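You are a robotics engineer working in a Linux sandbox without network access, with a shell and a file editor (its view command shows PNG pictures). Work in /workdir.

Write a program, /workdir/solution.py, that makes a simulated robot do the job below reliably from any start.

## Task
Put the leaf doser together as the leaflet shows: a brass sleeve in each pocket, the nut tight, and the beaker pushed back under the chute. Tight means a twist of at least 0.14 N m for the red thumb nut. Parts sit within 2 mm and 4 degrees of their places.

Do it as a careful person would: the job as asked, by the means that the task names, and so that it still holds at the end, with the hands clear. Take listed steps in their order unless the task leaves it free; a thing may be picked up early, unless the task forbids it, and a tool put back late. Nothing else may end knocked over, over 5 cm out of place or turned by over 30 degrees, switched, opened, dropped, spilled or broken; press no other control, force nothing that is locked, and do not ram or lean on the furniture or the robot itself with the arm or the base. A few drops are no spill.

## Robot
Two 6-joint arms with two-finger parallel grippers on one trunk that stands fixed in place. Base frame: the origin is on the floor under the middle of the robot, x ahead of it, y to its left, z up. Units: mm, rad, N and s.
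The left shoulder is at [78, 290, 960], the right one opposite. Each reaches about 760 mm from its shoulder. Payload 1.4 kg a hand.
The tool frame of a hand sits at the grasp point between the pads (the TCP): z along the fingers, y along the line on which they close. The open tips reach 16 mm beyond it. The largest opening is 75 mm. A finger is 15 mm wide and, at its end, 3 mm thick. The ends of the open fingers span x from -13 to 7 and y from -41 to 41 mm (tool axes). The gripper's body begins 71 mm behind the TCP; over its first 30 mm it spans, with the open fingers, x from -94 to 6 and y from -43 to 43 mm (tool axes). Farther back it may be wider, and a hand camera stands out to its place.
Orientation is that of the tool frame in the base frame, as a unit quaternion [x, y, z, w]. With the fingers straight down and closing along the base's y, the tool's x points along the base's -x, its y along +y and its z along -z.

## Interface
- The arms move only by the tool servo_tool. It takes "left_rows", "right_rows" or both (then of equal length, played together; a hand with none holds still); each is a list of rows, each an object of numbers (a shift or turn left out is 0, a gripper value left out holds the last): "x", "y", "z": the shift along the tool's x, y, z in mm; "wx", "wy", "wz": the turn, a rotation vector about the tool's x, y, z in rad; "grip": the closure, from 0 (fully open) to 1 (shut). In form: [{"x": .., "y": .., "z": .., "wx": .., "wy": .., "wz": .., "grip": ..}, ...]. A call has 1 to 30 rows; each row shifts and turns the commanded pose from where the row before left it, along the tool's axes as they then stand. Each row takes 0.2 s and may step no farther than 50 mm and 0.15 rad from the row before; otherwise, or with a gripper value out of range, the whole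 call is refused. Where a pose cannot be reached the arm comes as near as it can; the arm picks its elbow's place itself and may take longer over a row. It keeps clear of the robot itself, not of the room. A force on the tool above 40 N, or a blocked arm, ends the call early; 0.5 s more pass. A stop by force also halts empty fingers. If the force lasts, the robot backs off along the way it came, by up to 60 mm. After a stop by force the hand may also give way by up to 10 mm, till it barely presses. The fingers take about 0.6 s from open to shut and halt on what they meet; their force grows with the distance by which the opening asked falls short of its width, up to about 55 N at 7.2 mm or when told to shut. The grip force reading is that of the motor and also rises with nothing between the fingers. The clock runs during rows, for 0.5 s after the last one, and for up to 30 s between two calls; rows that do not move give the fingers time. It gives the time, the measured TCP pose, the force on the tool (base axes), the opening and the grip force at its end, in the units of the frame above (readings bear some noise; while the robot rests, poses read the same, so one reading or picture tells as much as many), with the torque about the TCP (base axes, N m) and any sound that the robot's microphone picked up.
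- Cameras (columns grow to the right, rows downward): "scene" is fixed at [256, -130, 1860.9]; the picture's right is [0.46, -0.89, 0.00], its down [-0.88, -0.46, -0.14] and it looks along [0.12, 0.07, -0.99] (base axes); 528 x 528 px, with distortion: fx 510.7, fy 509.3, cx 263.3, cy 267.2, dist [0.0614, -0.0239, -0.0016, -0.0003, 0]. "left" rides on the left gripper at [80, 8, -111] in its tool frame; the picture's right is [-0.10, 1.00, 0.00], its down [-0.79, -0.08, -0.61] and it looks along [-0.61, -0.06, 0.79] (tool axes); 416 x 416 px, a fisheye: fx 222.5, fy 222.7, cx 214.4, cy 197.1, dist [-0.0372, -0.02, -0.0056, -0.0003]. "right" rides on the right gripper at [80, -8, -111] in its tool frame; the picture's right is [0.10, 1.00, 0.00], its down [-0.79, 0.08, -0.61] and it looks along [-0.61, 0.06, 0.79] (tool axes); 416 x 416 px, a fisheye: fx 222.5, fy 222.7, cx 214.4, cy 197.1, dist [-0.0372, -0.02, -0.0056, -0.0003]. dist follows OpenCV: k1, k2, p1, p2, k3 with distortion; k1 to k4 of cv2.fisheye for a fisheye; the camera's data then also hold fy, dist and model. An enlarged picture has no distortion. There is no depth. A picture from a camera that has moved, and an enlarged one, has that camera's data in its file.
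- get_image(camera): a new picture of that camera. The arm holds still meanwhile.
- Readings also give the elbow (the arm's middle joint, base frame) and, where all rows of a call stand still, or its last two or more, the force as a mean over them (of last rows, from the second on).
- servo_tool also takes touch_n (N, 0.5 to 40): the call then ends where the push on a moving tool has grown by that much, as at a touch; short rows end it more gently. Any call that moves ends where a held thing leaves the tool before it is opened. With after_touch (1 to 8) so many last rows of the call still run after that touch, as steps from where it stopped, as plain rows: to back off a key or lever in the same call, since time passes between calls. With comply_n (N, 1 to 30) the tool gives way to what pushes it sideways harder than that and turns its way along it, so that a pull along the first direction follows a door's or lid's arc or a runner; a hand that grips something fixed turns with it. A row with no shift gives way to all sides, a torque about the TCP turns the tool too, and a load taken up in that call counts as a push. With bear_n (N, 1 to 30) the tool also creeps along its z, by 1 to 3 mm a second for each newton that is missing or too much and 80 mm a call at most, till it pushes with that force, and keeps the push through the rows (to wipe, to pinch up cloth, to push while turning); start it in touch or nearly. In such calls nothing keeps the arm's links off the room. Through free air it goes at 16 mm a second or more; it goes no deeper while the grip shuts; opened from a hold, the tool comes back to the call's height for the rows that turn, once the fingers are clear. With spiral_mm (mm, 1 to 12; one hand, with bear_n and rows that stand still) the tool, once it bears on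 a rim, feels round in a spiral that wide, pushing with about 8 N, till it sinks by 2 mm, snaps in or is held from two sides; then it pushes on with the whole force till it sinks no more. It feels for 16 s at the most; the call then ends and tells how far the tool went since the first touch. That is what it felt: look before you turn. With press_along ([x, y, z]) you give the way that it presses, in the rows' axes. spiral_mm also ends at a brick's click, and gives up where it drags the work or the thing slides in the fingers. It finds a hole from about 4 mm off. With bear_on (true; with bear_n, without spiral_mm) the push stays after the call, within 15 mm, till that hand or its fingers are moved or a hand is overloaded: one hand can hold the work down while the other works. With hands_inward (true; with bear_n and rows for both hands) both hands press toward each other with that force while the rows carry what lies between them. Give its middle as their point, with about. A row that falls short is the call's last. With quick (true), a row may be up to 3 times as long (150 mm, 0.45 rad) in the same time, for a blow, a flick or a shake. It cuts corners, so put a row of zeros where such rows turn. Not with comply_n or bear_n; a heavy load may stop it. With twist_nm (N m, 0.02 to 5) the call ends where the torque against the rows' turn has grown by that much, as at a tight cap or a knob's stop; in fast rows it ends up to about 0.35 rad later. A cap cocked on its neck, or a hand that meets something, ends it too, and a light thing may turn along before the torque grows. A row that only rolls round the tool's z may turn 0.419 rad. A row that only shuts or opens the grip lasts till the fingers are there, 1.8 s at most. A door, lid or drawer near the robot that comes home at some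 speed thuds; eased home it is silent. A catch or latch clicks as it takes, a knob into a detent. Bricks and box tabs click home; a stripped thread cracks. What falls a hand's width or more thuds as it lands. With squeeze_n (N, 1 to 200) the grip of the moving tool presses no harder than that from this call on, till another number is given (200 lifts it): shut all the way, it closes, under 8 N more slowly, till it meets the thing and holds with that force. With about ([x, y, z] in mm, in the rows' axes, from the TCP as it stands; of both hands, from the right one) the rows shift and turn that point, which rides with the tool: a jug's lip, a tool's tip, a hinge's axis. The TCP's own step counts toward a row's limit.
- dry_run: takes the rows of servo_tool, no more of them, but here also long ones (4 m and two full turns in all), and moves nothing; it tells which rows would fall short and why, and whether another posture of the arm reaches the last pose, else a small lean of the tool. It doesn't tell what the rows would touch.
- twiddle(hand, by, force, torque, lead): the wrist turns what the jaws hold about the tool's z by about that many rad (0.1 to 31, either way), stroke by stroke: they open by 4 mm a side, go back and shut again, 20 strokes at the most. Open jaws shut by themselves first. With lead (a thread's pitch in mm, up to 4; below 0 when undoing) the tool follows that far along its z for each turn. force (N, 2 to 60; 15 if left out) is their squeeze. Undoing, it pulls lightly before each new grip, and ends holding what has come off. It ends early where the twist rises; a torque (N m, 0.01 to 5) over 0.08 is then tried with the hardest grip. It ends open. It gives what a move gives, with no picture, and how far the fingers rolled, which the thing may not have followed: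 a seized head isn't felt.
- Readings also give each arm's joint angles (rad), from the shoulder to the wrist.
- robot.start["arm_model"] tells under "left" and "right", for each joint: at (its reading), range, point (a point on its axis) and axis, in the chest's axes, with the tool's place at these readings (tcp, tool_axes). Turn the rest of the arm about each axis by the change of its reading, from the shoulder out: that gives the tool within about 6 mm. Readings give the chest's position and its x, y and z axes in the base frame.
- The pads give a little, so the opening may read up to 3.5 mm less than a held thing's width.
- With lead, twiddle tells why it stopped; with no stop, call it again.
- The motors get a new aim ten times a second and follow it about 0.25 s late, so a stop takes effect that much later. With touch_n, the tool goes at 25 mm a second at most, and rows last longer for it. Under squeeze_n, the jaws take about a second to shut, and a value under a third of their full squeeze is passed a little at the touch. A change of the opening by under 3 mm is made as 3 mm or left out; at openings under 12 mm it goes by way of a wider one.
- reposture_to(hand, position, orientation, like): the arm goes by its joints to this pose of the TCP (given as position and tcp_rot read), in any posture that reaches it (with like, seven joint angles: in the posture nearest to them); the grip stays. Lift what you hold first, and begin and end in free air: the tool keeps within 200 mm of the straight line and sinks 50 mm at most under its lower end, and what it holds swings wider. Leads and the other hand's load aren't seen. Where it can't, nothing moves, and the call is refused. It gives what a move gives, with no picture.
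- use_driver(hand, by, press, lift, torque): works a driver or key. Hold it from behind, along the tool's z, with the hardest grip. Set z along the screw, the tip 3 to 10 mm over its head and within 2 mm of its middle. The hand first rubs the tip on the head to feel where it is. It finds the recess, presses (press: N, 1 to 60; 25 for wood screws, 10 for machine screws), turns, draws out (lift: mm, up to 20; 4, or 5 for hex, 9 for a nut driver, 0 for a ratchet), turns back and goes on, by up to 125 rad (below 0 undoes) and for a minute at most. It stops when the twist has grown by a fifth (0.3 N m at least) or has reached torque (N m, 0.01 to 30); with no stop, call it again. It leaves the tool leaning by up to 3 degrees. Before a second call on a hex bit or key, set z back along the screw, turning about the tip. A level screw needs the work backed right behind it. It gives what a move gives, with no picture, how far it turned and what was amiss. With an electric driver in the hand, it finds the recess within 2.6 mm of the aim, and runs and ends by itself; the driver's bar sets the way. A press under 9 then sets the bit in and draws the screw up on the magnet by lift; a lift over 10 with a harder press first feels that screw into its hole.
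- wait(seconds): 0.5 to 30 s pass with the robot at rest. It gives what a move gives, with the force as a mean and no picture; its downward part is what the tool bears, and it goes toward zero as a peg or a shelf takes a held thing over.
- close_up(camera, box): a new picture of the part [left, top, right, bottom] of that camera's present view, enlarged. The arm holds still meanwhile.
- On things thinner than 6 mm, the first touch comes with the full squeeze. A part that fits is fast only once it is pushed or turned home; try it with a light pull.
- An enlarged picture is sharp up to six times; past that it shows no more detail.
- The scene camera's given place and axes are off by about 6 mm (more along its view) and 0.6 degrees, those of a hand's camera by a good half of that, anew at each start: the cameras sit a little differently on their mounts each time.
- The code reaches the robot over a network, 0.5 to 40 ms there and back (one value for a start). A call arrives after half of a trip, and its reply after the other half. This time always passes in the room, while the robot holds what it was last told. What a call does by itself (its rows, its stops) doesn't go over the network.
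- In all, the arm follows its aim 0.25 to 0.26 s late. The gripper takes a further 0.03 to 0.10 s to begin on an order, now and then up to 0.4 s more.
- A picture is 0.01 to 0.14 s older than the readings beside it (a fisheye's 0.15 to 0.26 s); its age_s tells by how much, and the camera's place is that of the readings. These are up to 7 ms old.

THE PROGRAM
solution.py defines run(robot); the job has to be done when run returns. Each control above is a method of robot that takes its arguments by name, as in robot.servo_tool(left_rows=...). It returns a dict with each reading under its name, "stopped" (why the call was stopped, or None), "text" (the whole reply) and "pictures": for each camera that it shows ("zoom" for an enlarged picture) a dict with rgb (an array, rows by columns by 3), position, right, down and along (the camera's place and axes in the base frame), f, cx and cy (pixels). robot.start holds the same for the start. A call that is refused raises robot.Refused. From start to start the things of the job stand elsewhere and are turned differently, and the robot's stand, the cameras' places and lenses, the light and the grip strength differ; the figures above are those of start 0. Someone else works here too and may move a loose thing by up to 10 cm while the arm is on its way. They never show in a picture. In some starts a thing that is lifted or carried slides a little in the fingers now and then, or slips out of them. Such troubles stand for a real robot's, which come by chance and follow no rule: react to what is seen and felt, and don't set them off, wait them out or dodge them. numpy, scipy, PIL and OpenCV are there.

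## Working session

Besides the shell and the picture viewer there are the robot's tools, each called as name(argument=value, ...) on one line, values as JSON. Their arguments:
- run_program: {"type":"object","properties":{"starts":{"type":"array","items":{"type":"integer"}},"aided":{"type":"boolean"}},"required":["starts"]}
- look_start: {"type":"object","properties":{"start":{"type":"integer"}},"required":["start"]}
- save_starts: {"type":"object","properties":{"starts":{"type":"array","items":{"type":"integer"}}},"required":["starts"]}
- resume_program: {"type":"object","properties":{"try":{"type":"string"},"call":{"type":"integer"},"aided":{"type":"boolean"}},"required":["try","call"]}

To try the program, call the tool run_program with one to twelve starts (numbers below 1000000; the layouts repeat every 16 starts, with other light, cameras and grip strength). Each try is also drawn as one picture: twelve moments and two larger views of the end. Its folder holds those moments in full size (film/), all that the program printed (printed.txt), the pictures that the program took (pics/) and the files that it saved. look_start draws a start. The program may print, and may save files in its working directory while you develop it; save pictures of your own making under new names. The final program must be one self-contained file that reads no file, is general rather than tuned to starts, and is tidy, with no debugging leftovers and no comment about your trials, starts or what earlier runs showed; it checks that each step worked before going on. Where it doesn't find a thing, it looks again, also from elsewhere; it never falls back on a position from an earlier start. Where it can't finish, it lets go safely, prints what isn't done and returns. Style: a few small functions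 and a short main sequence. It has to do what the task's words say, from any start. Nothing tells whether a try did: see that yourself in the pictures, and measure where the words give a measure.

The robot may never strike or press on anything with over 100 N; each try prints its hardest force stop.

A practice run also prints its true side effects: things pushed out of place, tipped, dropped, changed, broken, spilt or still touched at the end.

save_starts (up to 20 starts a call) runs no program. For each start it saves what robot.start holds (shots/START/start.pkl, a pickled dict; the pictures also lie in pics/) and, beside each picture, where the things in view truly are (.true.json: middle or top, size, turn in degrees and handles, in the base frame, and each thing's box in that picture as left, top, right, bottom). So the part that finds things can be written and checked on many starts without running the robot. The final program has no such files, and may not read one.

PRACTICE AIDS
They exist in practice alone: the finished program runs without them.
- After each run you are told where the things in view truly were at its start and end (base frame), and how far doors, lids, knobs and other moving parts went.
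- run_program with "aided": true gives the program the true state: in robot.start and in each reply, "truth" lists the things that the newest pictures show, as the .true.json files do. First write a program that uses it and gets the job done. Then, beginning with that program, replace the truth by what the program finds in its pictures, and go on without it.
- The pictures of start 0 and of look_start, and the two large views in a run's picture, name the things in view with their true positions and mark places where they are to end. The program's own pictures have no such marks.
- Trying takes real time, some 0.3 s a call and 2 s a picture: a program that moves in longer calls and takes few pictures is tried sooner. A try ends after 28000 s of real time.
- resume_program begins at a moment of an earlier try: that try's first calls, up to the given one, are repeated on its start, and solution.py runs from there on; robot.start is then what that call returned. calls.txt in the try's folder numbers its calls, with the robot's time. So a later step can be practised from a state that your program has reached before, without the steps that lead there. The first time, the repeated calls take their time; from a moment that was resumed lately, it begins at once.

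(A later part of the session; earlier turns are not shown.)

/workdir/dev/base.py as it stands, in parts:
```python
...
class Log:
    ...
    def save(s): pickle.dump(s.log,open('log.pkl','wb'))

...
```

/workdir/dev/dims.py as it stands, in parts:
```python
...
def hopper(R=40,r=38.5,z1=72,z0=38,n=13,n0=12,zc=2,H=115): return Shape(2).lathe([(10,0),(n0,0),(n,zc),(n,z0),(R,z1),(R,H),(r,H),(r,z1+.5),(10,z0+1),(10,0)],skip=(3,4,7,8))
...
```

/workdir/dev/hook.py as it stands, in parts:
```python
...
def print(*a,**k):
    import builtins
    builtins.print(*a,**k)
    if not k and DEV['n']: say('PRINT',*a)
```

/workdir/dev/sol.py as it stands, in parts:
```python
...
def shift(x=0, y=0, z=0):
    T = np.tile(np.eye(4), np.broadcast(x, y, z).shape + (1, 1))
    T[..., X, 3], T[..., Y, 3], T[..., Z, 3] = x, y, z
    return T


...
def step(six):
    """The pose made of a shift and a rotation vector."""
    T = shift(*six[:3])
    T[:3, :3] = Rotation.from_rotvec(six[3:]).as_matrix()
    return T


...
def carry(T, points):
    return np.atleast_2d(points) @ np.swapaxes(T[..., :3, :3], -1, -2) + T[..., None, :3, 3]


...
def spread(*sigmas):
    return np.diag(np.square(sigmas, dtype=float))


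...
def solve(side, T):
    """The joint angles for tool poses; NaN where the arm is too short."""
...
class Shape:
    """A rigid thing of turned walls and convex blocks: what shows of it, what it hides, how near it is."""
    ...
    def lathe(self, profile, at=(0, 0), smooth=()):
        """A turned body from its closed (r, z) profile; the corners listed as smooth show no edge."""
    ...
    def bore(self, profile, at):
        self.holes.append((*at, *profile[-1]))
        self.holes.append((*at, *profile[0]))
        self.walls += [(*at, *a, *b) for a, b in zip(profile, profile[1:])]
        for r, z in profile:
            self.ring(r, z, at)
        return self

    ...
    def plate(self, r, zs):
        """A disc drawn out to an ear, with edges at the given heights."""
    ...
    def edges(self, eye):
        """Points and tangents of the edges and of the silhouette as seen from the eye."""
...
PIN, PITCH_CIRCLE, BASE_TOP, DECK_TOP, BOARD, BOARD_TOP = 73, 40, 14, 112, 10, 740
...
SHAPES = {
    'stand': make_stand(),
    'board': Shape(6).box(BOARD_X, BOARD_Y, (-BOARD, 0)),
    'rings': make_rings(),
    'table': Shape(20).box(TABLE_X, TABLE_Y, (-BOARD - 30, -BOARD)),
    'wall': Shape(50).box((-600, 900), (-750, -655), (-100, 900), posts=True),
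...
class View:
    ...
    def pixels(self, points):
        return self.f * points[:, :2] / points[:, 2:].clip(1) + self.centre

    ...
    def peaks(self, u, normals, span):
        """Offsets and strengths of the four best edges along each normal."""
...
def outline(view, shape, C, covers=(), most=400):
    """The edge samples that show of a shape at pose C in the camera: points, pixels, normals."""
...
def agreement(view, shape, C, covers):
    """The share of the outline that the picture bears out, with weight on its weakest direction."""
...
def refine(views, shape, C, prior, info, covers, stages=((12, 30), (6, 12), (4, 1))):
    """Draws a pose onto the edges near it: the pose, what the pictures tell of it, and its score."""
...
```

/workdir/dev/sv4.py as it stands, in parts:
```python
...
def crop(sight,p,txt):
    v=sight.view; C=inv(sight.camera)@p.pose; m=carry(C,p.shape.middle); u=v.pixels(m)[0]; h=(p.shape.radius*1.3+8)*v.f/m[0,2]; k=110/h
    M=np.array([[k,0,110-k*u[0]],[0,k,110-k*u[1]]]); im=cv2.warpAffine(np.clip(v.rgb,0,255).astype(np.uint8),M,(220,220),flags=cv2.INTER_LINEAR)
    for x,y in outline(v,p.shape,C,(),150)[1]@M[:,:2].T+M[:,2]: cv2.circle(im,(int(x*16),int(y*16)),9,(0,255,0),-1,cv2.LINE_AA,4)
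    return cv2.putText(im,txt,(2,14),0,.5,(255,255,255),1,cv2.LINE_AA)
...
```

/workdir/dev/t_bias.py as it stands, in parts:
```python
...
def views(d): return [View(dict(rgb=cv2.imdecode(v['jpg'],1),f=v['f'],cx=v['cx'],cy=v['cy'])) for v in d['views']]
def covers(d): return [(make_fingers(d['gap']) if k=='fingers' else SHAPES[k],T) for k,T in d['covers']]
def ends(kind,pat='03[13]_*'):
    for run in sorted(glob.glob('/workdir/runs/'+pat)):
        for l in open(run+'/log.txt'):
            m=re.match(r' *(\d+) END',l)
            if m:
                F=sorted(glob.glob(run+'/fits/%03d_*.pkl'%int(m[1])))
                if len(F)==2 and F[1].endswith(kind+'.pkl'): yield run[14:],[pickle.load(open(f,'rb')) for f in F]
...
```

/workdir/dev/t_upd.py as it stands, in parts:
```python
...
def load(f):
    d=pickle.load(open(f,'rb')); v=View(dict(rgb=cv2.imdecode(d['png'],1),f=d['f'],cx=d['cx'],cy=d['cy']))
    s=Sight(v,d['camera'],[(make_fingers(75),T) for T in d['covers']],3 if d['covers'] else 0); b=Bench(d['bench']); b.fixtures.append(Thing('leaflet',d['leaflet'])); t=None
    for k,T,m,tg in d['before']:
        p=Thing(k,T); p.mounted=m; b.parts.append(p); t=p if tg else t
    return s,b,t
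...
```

```bash
cd /workdir && ls start0 start0/pics runs/033_start905/film; python3 -c "
import json;j=json.load(open('shots/0/pics/000_scene.true.json'));print([k for k in j]);print([ (k,v) for k,v in j.items() if k!='things']);print([t for t in j['things']][-5:])"; python3 -c "
from PIL import Image
im=Image.open('runs/033_start905/film.png');print(im.size); w,h=im.size; im.crop((0,int(h*.55),w,h)).save('pics/a.png')"
```

```text
runs/033_start905/film:
00_0s.png
01_68s.png
02_94s.png
03_160s.png
04_232s.png
05_339s.png
06_428s.png
07_597s.png
08_828s.png
09_1078s.png
10_1197s.png
11_1341s.png

start0:
pics

start0/pics:
000_left.json
000_left.png
000_right.json
000_right.png
000_scene.json
000_scene.png
['time_s', 'things']
[('time_s', 0.0)]
[{'name': 'hopper lid', 'centre': [400.0, -335.0, 754.0], 'size': [82.0, 82.0, 28.0], 'yaw': -176.0, 'tilt': 0, 'foot_top_z': [740.0, 768.0], 'box': [364, 311, 403, 349]}, {'name': 'catch beaker', 'centre': [371.0, -210.0, 761.0], 'size': [43.0, 43.0, 42.0], 'yaw': -90.0, 'tilt': 0, 'foot_top_z': [740.0, 782.0], 'box': [316, 303, 338, 324]}, {'name': 'red thumb nut', 'centre': [375.0, -135.0, 756.0], 'size': [31.0, 31.0, 32.0], 'yaw': -90.0, 'tilt': 0, 'foot_top_z': [740.0, 772.0], 'box': [289, 288, 304, 295]}, {'name': 'doser stand', 'centre': [455.0, -10.0, 824.0], 'size': [150.0, 205.0, 167.0], 'yaw': -90.0, 'tilt': 0, 'foot_top_z': [740.0, 907.0], 'box': [212, 183, 314, 278]}, {'name': 'doser board', 'centre': [465.0, -10.0, 745.0], 'size': [720.0, 240.0, 30.0], 'yaw': -90.0, 'tilt': 0, 'foot_top_z': [730.0, 760.0], 'box': [131, 118, 421, 360]}]
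(1280, 1000)
```

View /workdir/pics/a.png

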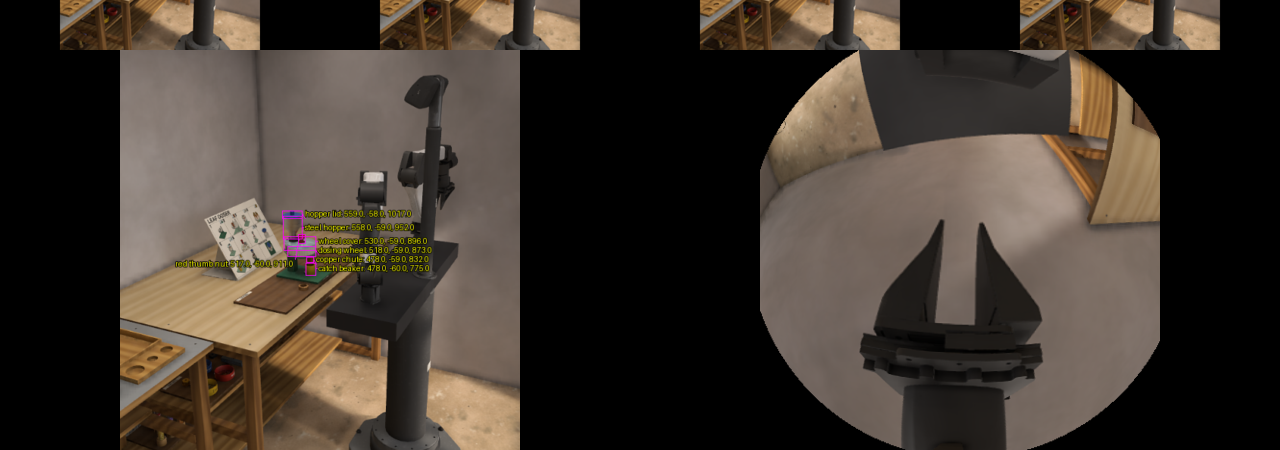

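View /workdir/start0/pics/000_scene.png

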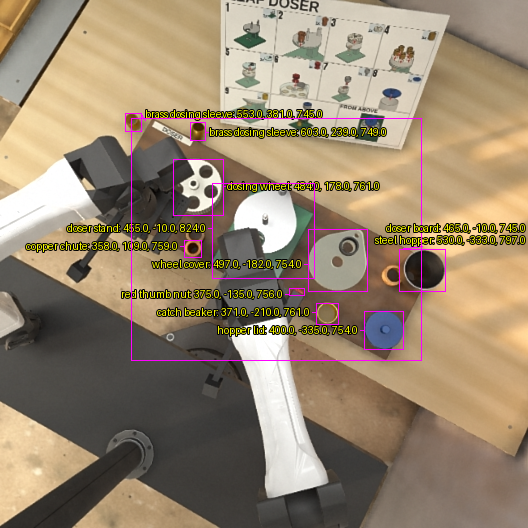

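```bash
cd /workdir && export OMP_NUM_THREADS=1 && cat > dev/t_dims2.py <<'P'
__name__='x'; exec(open('/workdir/dev/t_bias.py').read())
def joint(V,items,C,cov,hide):
    # items: (shape,T in bench); one pose for all
    for it in range(4):
        J=[];r=[];w=[]
        for sh,T in items:
            cv=cov+[(s,C@U) for s,U in items+hide if s is not sh]
            pts,u,n=outline(V,sh,C@T,cv,600)
            if len(u)<5: continue
            pts=carry(T,pts); off,st=V.peaks(u,n,4 if it==0 else 2.5); k=np.argmax(st*np.exp(-.5*(off/2)**2),1); off,st=off[np.arange(len(k)),k],st[np.arange(len(k)),k]
            depth=carry(C,pts)[:,2:]; pull=np.c_[n*V.f,((V.centre-u)*n).sum(1)]/depth@C[:3,:3]
            J.append(np.c_[pull,np.cross(pts,pull)]); r.append(off); w.append(st/(1+(off/1.)**2))
        J,r,w=np.vstack(J),np.concatenate(r),np.concatenate(w)
        C=C@step(np.linalg.solve(J.T@(J*w[:,None]),J.T@(w*r)))
    return C
S=SHAPES; items=[(S['stand and board'],np.eye(4)),(S['cover'],shift(z=142.4)),(S['nut'],shift(z=154.8))]; hide=[(S['wheel'],shift(z=112)),(S['hopper'],shift(40,0,154.4))]
R=[];E={}
for run,(h,p) in ends('hopper'):
    V=views(p)[0]; cov=covers(p)[:1]; C=joint(V,items,h['C']@shift(z=-142.4),cov,hide)
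    out=[]
    for d,seat in ((h,(0,0,142.4)),(p,(40,0,154.4))):
        sh=S[d['kind']]; Cp=refine([V],sh,d['C'],d['C'],inv(spread(5,5,5,.03,.03,.03)),covers(d),((4,1),(3,1)))[0]
        T=inv(C)@Cp; off=carry(T,sh.middle)[0]-seat-sh.middle; ray=carry(T,sh.middle)[0]-inv(C)[:3,3]; u=ray[:2]/norm(ray[:2]); out+=[off[:2]@u,np.cross([*u,0],off)[2],off[2],np.degrees(T[:2,2]@u)]
    R.append(out)
    Ch=C@shift(40,0,154.4); pts,uu,n=outline(V,S['hopper'],Ch,cov+[(s,C@U) for s,U in items],2000); off,st=V.peaks(uu,n,4); off,st=off[:,0],st[:,0]
    rad=np.c_[pts[:,:2]/norm(pts[:,:2],axis=1)[:,None],0*pts[:,0]]; g=((V.pixels(carry(Ch,pts+.1*rad))-uu)*n).sum(1)/.1; gz=((V.pixels(carry(Ch,pts+(0,0,.1)))-uu)*n).sum(1)/.1
    side=np.sign(np.cross([*u,0],rad)[:,2]); aw=rad[:,:2]@u; r=norm(pts[:,:2],axis=1)
    for z0,z1 in ((16,35),(38,48),(48,60),(60,71),(76,90),(90,112)):
        v=[np.median((off/g)[k]) if k.sum()>1 else np.nan for s in (1,-1) for k in [(pts[:,2]>z0)&(pts[:,2]<z1)&(side==s)&(st>.3)]]; E.setdefault('dr %d-%d'%(z0,z1),[]).append(np.mean(v))
    for name,k in (('near rim out',(aw<-.8)&(r>39.5)),('near rim in',(aw<-.8)&(r<39)),('far rim out',(aw>.8)&(r>39.5)),('far rim in',(aw>.8)&(r<39))):
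        k&=(pts[:,2]>114)&(st>.3); E.setdefault('dz '+name,[]).append(np.median((off/gz)[k]) if k.sum() else np.nan)
print('cover away,left,up,lean | hopper ...\n',np.array(R),'\n',np.median(R,0))
for k,v in E.items(): print(k,'%.2f +- %.2f'%(np.nanmedian(v),np.nanstd(v)))
P
python3 dev/t_dims2.py 2>&1 | grep -v Warn
```

```text
  k&=(pts[:,2]>114)&(st>.3); E.setdefault('dz '+name,[]).append(np.median((off/gz)[k]) if k.sum() else np.nan)
cover away,left,up,lean | hopper ...
 [[-0.27 -0.07  0.36 -0.03  4.09 -0.68 -2.5   1.4 ]
 [-0.45  0.29  0.44  0.19  3.32  0.48 -1.62  0.92]
 [-0.24  0.05  0.56 -0.22  3.14 -0.53 -1.53  0.4 ]
 [-0.47 -0.01  0.66  0.31  4.37  0.29 -2.84  1.58]
 [ 0.01  0.22 -0.13  0.08  4.14  0.82 -3.46  1.34]
 [-0.35  0.16  0.62  0.06  3.33  1.04 -2.02  1.01]
 [-0.13  0.09  0.3  -0.2   3.76  0.19 -1.96  0.37]
 [-0.08 -0.    0.02  0.09  4.03  0.27 -2.61  0.81]
 [-0.24  0.08  0.37  0.03  4.14  0.28 -2.09  0.94]
 [-0.1  -0.19  0.12 -0.06  3.68  0.34 -1.63  0.18]
 [-0.01  0.05  0.08 -0.18  3.57 -0.19 -2.24  0.63]] 
 [-0.24  0.05  0.36  0.03  3.76  0.28 -2.09  0.92]
dr 16-35 -0.83 +- 0.93
dr 38-48 -0.57 +- 0.32
dr 48-60 -0.83 +- 0.16
dr 60-71 -0.89 +- 0.16
dr 76-90 -0.74 +- 0.60
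dr 90-112 -0.56 +- 0.57
dz near rim out -0.09 +- 0.47
dz near rim in -0.85 +- 0.53
dz far rim out -1.75 +- 0.40
dz far rim in -1.43 +- 2.02
```

```bash
cd /workdir && export OMP_NUM_THREADS=1 && grep -h -A12 'plan hopper' runs/03*/log.txt | grep 'plan hopper\|taken' | awk '/plan/{p=$6} /taken/{printf "%s:%s ", p,$3}'; echo; cat > dev/t_dims3.py <<'P'
__name__='x'; exec(open('/workdir/dev/t_bias.py').read())
from scipy.optimize import minimize
def mk(R=40,r=15.7,z1=36.5,z2=73,H=115,w=1.6):
    return Shape(2).lathe([(12.5,0),(r-1.3,0),(r,3),(r,z1),(R,z2),(R,H),(R-w,H),(R-w,z2+.5),(12.5,z1+.5)],smooth=(2,3,4,7,8))
F=[f for f in sorted(glob.glob('/workdir/runs/03[13]_*/fits/*hopper.pkl'))]; D=[]
for f in F[::2]:
    d=pickle.load(open(f,'rb')); V=views(d)[:1]
    if agreement(V[0],SHAPES['hopper'],d['C'],covers(d))>.48: D.append((d,V))
print(len(D))
p=np.array([40,15.7,36.5,73,115,1.6]); Cs=[d['C'] for d,_ in D]
for it in range(4):
    sh=mk(*p); A=np.zeros((6,6)); b=np.zeros(6); ag=[]
    for i,(d,V) in enumerate(D):
        v=V[0]; C=Cs[i]=refine(V,sh,Cs[i],Cs[i],inv(spread(5,5,5,.03,.03,.03)),covers(d),((3,1),))[0]; ag.append(agreement(v,sh,C,covers(d)))
        pts,u,n=outline(v,sh,C,covers(d),800); off,st=v.peaks(u,n,3); k=np.argmax(st*np.exp(-.5*(off/1.5)**2),1); off,st=off[np.arange(len(k)),k],st[np.arange(len(k)),k]
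        depth=carry(C,pts)[:,2:]; pull=np.c_[n*v.f,((v.centre-u)*n).sum(1)]/depth@C[:3,:3]; r=norm(pts[:,:2],axis=1); z=pts[:,2]
        gr=(pull[:,:2]*pts[:,:2]).sum(1)/r; gz=pull[:,2]; t=np.clip((z-p[2])/(p[3]-p[2]),0,1); cone=(t>0)&(t<1); top=z>p[4]-.01
        G=np.c_[gr*t,gr*(1-t)*(r>13),gz*cone*(1-t),gz*cone*t,gz*top,-gr*(z>p[3])*(r<p[0]-.5)]
        J=np.c_[pull,np.cross(pts,pull)[:,:2]]; w=st/(1+off**2); W=w[:,None]
        K=np.linalg.solve(J.T@(J*W),J.T@(G*W)); Gp=G-J@K; A+=Gp.T@(Gp*W); b+=Gp.T@(w*off)
    free=[0,1,2,3,5]; dp=np.zeros(6); dp[free]=np.linalg.solve(A[np.ix_(free,free)],b[free]); print(p,'agree %.3f'%np.mean(ag)); p=p+1.5*dp
P
python3 dev/t_dims3.py
```

```text
48:4.0 54:4.3 48:3.5 110:29.2 54:3.9 54:4.0 54:4.5 48:3.8 54:4.2 54:4.8 42:3.4 42:3.8 42:4.0 48:3.8 42:4.2 54:4.2 54:4.6 48:4.1 110:29.2 54:4.3 48:4.2 
52
[ 40.   15.7  36.5  73.  115.    1.6] agree 0.557
[ 40.02  14.87  36.    74.95 115.     1.34] agree 0.601
[ 40.01  14.9   35.95  74.73 115.     1.36] agree 0.604
[ 40.02  14.88  35.95  74.83 115.     1.38] agree 0.604
```

```bash
cd /workdir && export OMP_NUM_THREADS=1 && cat > dev/t_dims4.py <<'P'
# generic shape refinement by finite differences of outline points
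__name__='x'; exec(open('/workdir/dev/t_bias.py').read())
def cover(r,t,hole,ri,ro,H,pin,px): return Shape().plate(r,(0,t)).bore([(hole,t),(hole,0)],(0,0)).bore([(pin,t),(pin,0)],(PIN,0)).lathe([(ri,t),(ro,t),(ro,H),(ri,H)],(px,0))
def lid(r0,rp,zp,R,ze,zt,rk,H): return Shape().lathe([(0,0),(r0,0),(rp,2.5),(rp,zp),(R,zp),(R,ze),(R-1,zt),(rk,zt),(rk,H-1.8),(rk-1.3,H),(0,H)],smooth=(2,5,8))
def nut(rf,zf,rn,zh,rh,zt,H,hole): return Shape(1).lathe([(hole,0),(rf,0),(rf,zf),(rn,zf),(rn,zh),(rh,zh),(rh,zt),(hole,H)])
from scipy.spatial import cKDTree
def refit(kind,mk,p,free,stepn):
    D=[]
    for f in sorted(glob.glob('/workdir/runs/03[13]_*/fits/*%s.pkl'%kind))[::stepn]:
        d=pickle.load(open(f,'rb')); V=views(d)[:1]
        if agreement(V[0],SHAPES[kind],d['C'],covers(d))>.45: D.append((d,V))
    p=np.array(p,float); Cs=[d['C'] for d,_ in D]; print(kind,len(D))
    for it in range(4):
        sh=mk(*p); alt=[mk(*(p+1e-4*np.eye(len(p))[j])) for j in free]; A=np.eye(len(free))*3; b=np.zeros(len(free)); ag=[]
        for i,(d,V) in enumerate(D):
            v=V[0]; C=Cs[i]=refine(V,sh,Cs[i],Cs[i],inv(spread(5,5,5,.03,.03,.03)),covers(d),((3,1),))[0]; ag.append(agreement(v,sh,C,covers(d)))
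            pts,u,n=outline(v,sh,C,covers(d),800); off,st=v.peaks(u,n,3); k=np.argmax(st*np.exp(-.5*(off/1.5)**2),1); off,st=off[np.arange(len(k)),k],st[np.arange(len(k)),k]
            depth=carry(C,pts)[:,2:]; pull=np.c_[n*v.f,((v.centre-u)*n).sum(1)]/depth@C[:3,:3]; eye=inv(C)[:3,3]
            G=[]
            for s in alt:
                e=next(s.edges(eye)); dd=(e[cKDTree(e).query(pts)[1]]-pts)/1e-4; dd[norm(dd,axis=1)>5]=0; G.append((dd*pull).sum(1))
            G=np.array(G).T; J=np.c_[pull,np.cross(pts,pull)]; w=st/(1+off**2); W=w[:,None]
            K=np.linalg.solve(J.T@(J*W)+1e-3*np.eye(6),J.T@(G*W)); Gp=G-J@K; A+=Gp.T@(Gp*W); b+=Gp.T@(w*off)
        print(p,'agree %.3f'%np.mean(ag)); p[free]+=1.4*np.linalg.solve(A,b)
refit('cover',cover,[62.001,12.001,12.501,16.601,20.001,28.001,5.601,40.001],[0,1,2,3,4,5,6],5)
refit('lid',lid,[34.4,36.7,7.1,41,9.5,10.7,9,28],[0,1,2,4,5,6,7],2)
refit('nut',nut,[15.01,3.01,8.8,19.02,15.2,31.01,32.01,4],[0,1,2,3,4,5,7],6)
P
python3 dev/t_dims4.py
```

```text
cover 59
[62.  12.  12.5 16.6 20.  28.   5.6 40. ] agree 0.524
[62.83 12.36 12.41 16.61 20.04 28.11  4.94 40.  ] agree 0.531
[62.87 12.35 12.46 16.53 20.05 28.14  4.54 40.  ] agree 0.538
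[62.87 12.35 12.42 16.52 20.04 28.12  4.21 40.  ] agree 0.540
lid 37
[34.4 36.7  7.1 41.   9.5 10.7  9.  28. ] agree 0.559
[34.59 36.61  7.04 41.    9.5  10.57  8.78 28.47] agree 0.587
[34.64 36.57  7.02 41.    9.5  10.56  8.8  28.53] agree 0.591
[34.64 36.57  7.02 41.    9.5  10.56  8.8  28.52] agree 0.590
nut 42
[15.01  3.01  8.8  19.02 15.2  31.01 32.01  4.  ] agree 0.506
[14.91  3.05  8.81 18.85 15.11 31.18 32.01  4.08] agree 0.526
[14.91  3.04  8.81 18.72 15.11 31.24 32.01  4.07] agree 0.532
[14.9   3.04  8.81 18.6  15.1  31.26 32.01  4.07] agree 0.541
```

```bash
cd /workdir; ls; ls dev; wc -l src/*; cat dev/build.sh
```

```text
dev
pics
runs
shots
show.py
solution.py
src
start0
__pycache__
ag.py
aimerr.py
base.py
body.py
body2.py
build.sh
cal1.pkl
cal1.py
cal2.py
cal3.py
cfg.txt
dims.py
dims2.py
dims3.py
dims4.py
dims5.py
dv.py
ed.py
feas.py
fing.py
fing2.py
fl.py
fm.py
fr1.py
hook.py
kin.py
kin_sim.py
lag.pkl
lag.py
lagfit.py
lay.py
los.py
mont.py
near.py
prof.py
reg.pkl
replay0.py
shapes.py
slips.py
sol.py
sv.py
sv2.py
sv3.py
sv4.py
t1.py
t2.py
t3.py
t4.py
t5.py
t6.py
t7.py
t8.py
t9.py
t_bench.py
t_bias.py
t_dims.py
t_dims2.py
t_dims3.py
t_dims4.py
t_flip.py
t_park.py
t_slide.py
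t_upd.py
t_why.py
tx.py
vis.py
x_body.py
x_cal.py
x_job.py
x_job_hand.py
x_nut.py
x_nut2.py
x_rep.py
x_survey.py
x_sync.py
  127 src/a_geometry.py
  243 src/b_shapes.py
  181 src/c_vision.py
  235 src/d_world.py
  252 src/e_arm.py
  121 src/f_plan.py
  147 src/g_cell.py
  237 src/h_job.py
   85 src/i_main.py
 1628 total
#!/bin/bash
# usage: build.sh [extra dev file]  -> solution.py ; always also dev/sol.py
cd /workdir
python3 - "$@" <<'P'
import glob,sys
src='\n\n\n'.join(open(f).read().strip('\n') for f in sorted(glob.glob('src/[a-z]_*.py')))+'\n'
open('dev/sol.py','w').write(src)
if len(sys.argv)>1:
    open('solution.py','w').write(src+''.join('\n\n'+open(f).read() for f in sys.argv[1:] if f!='final'))
P
```

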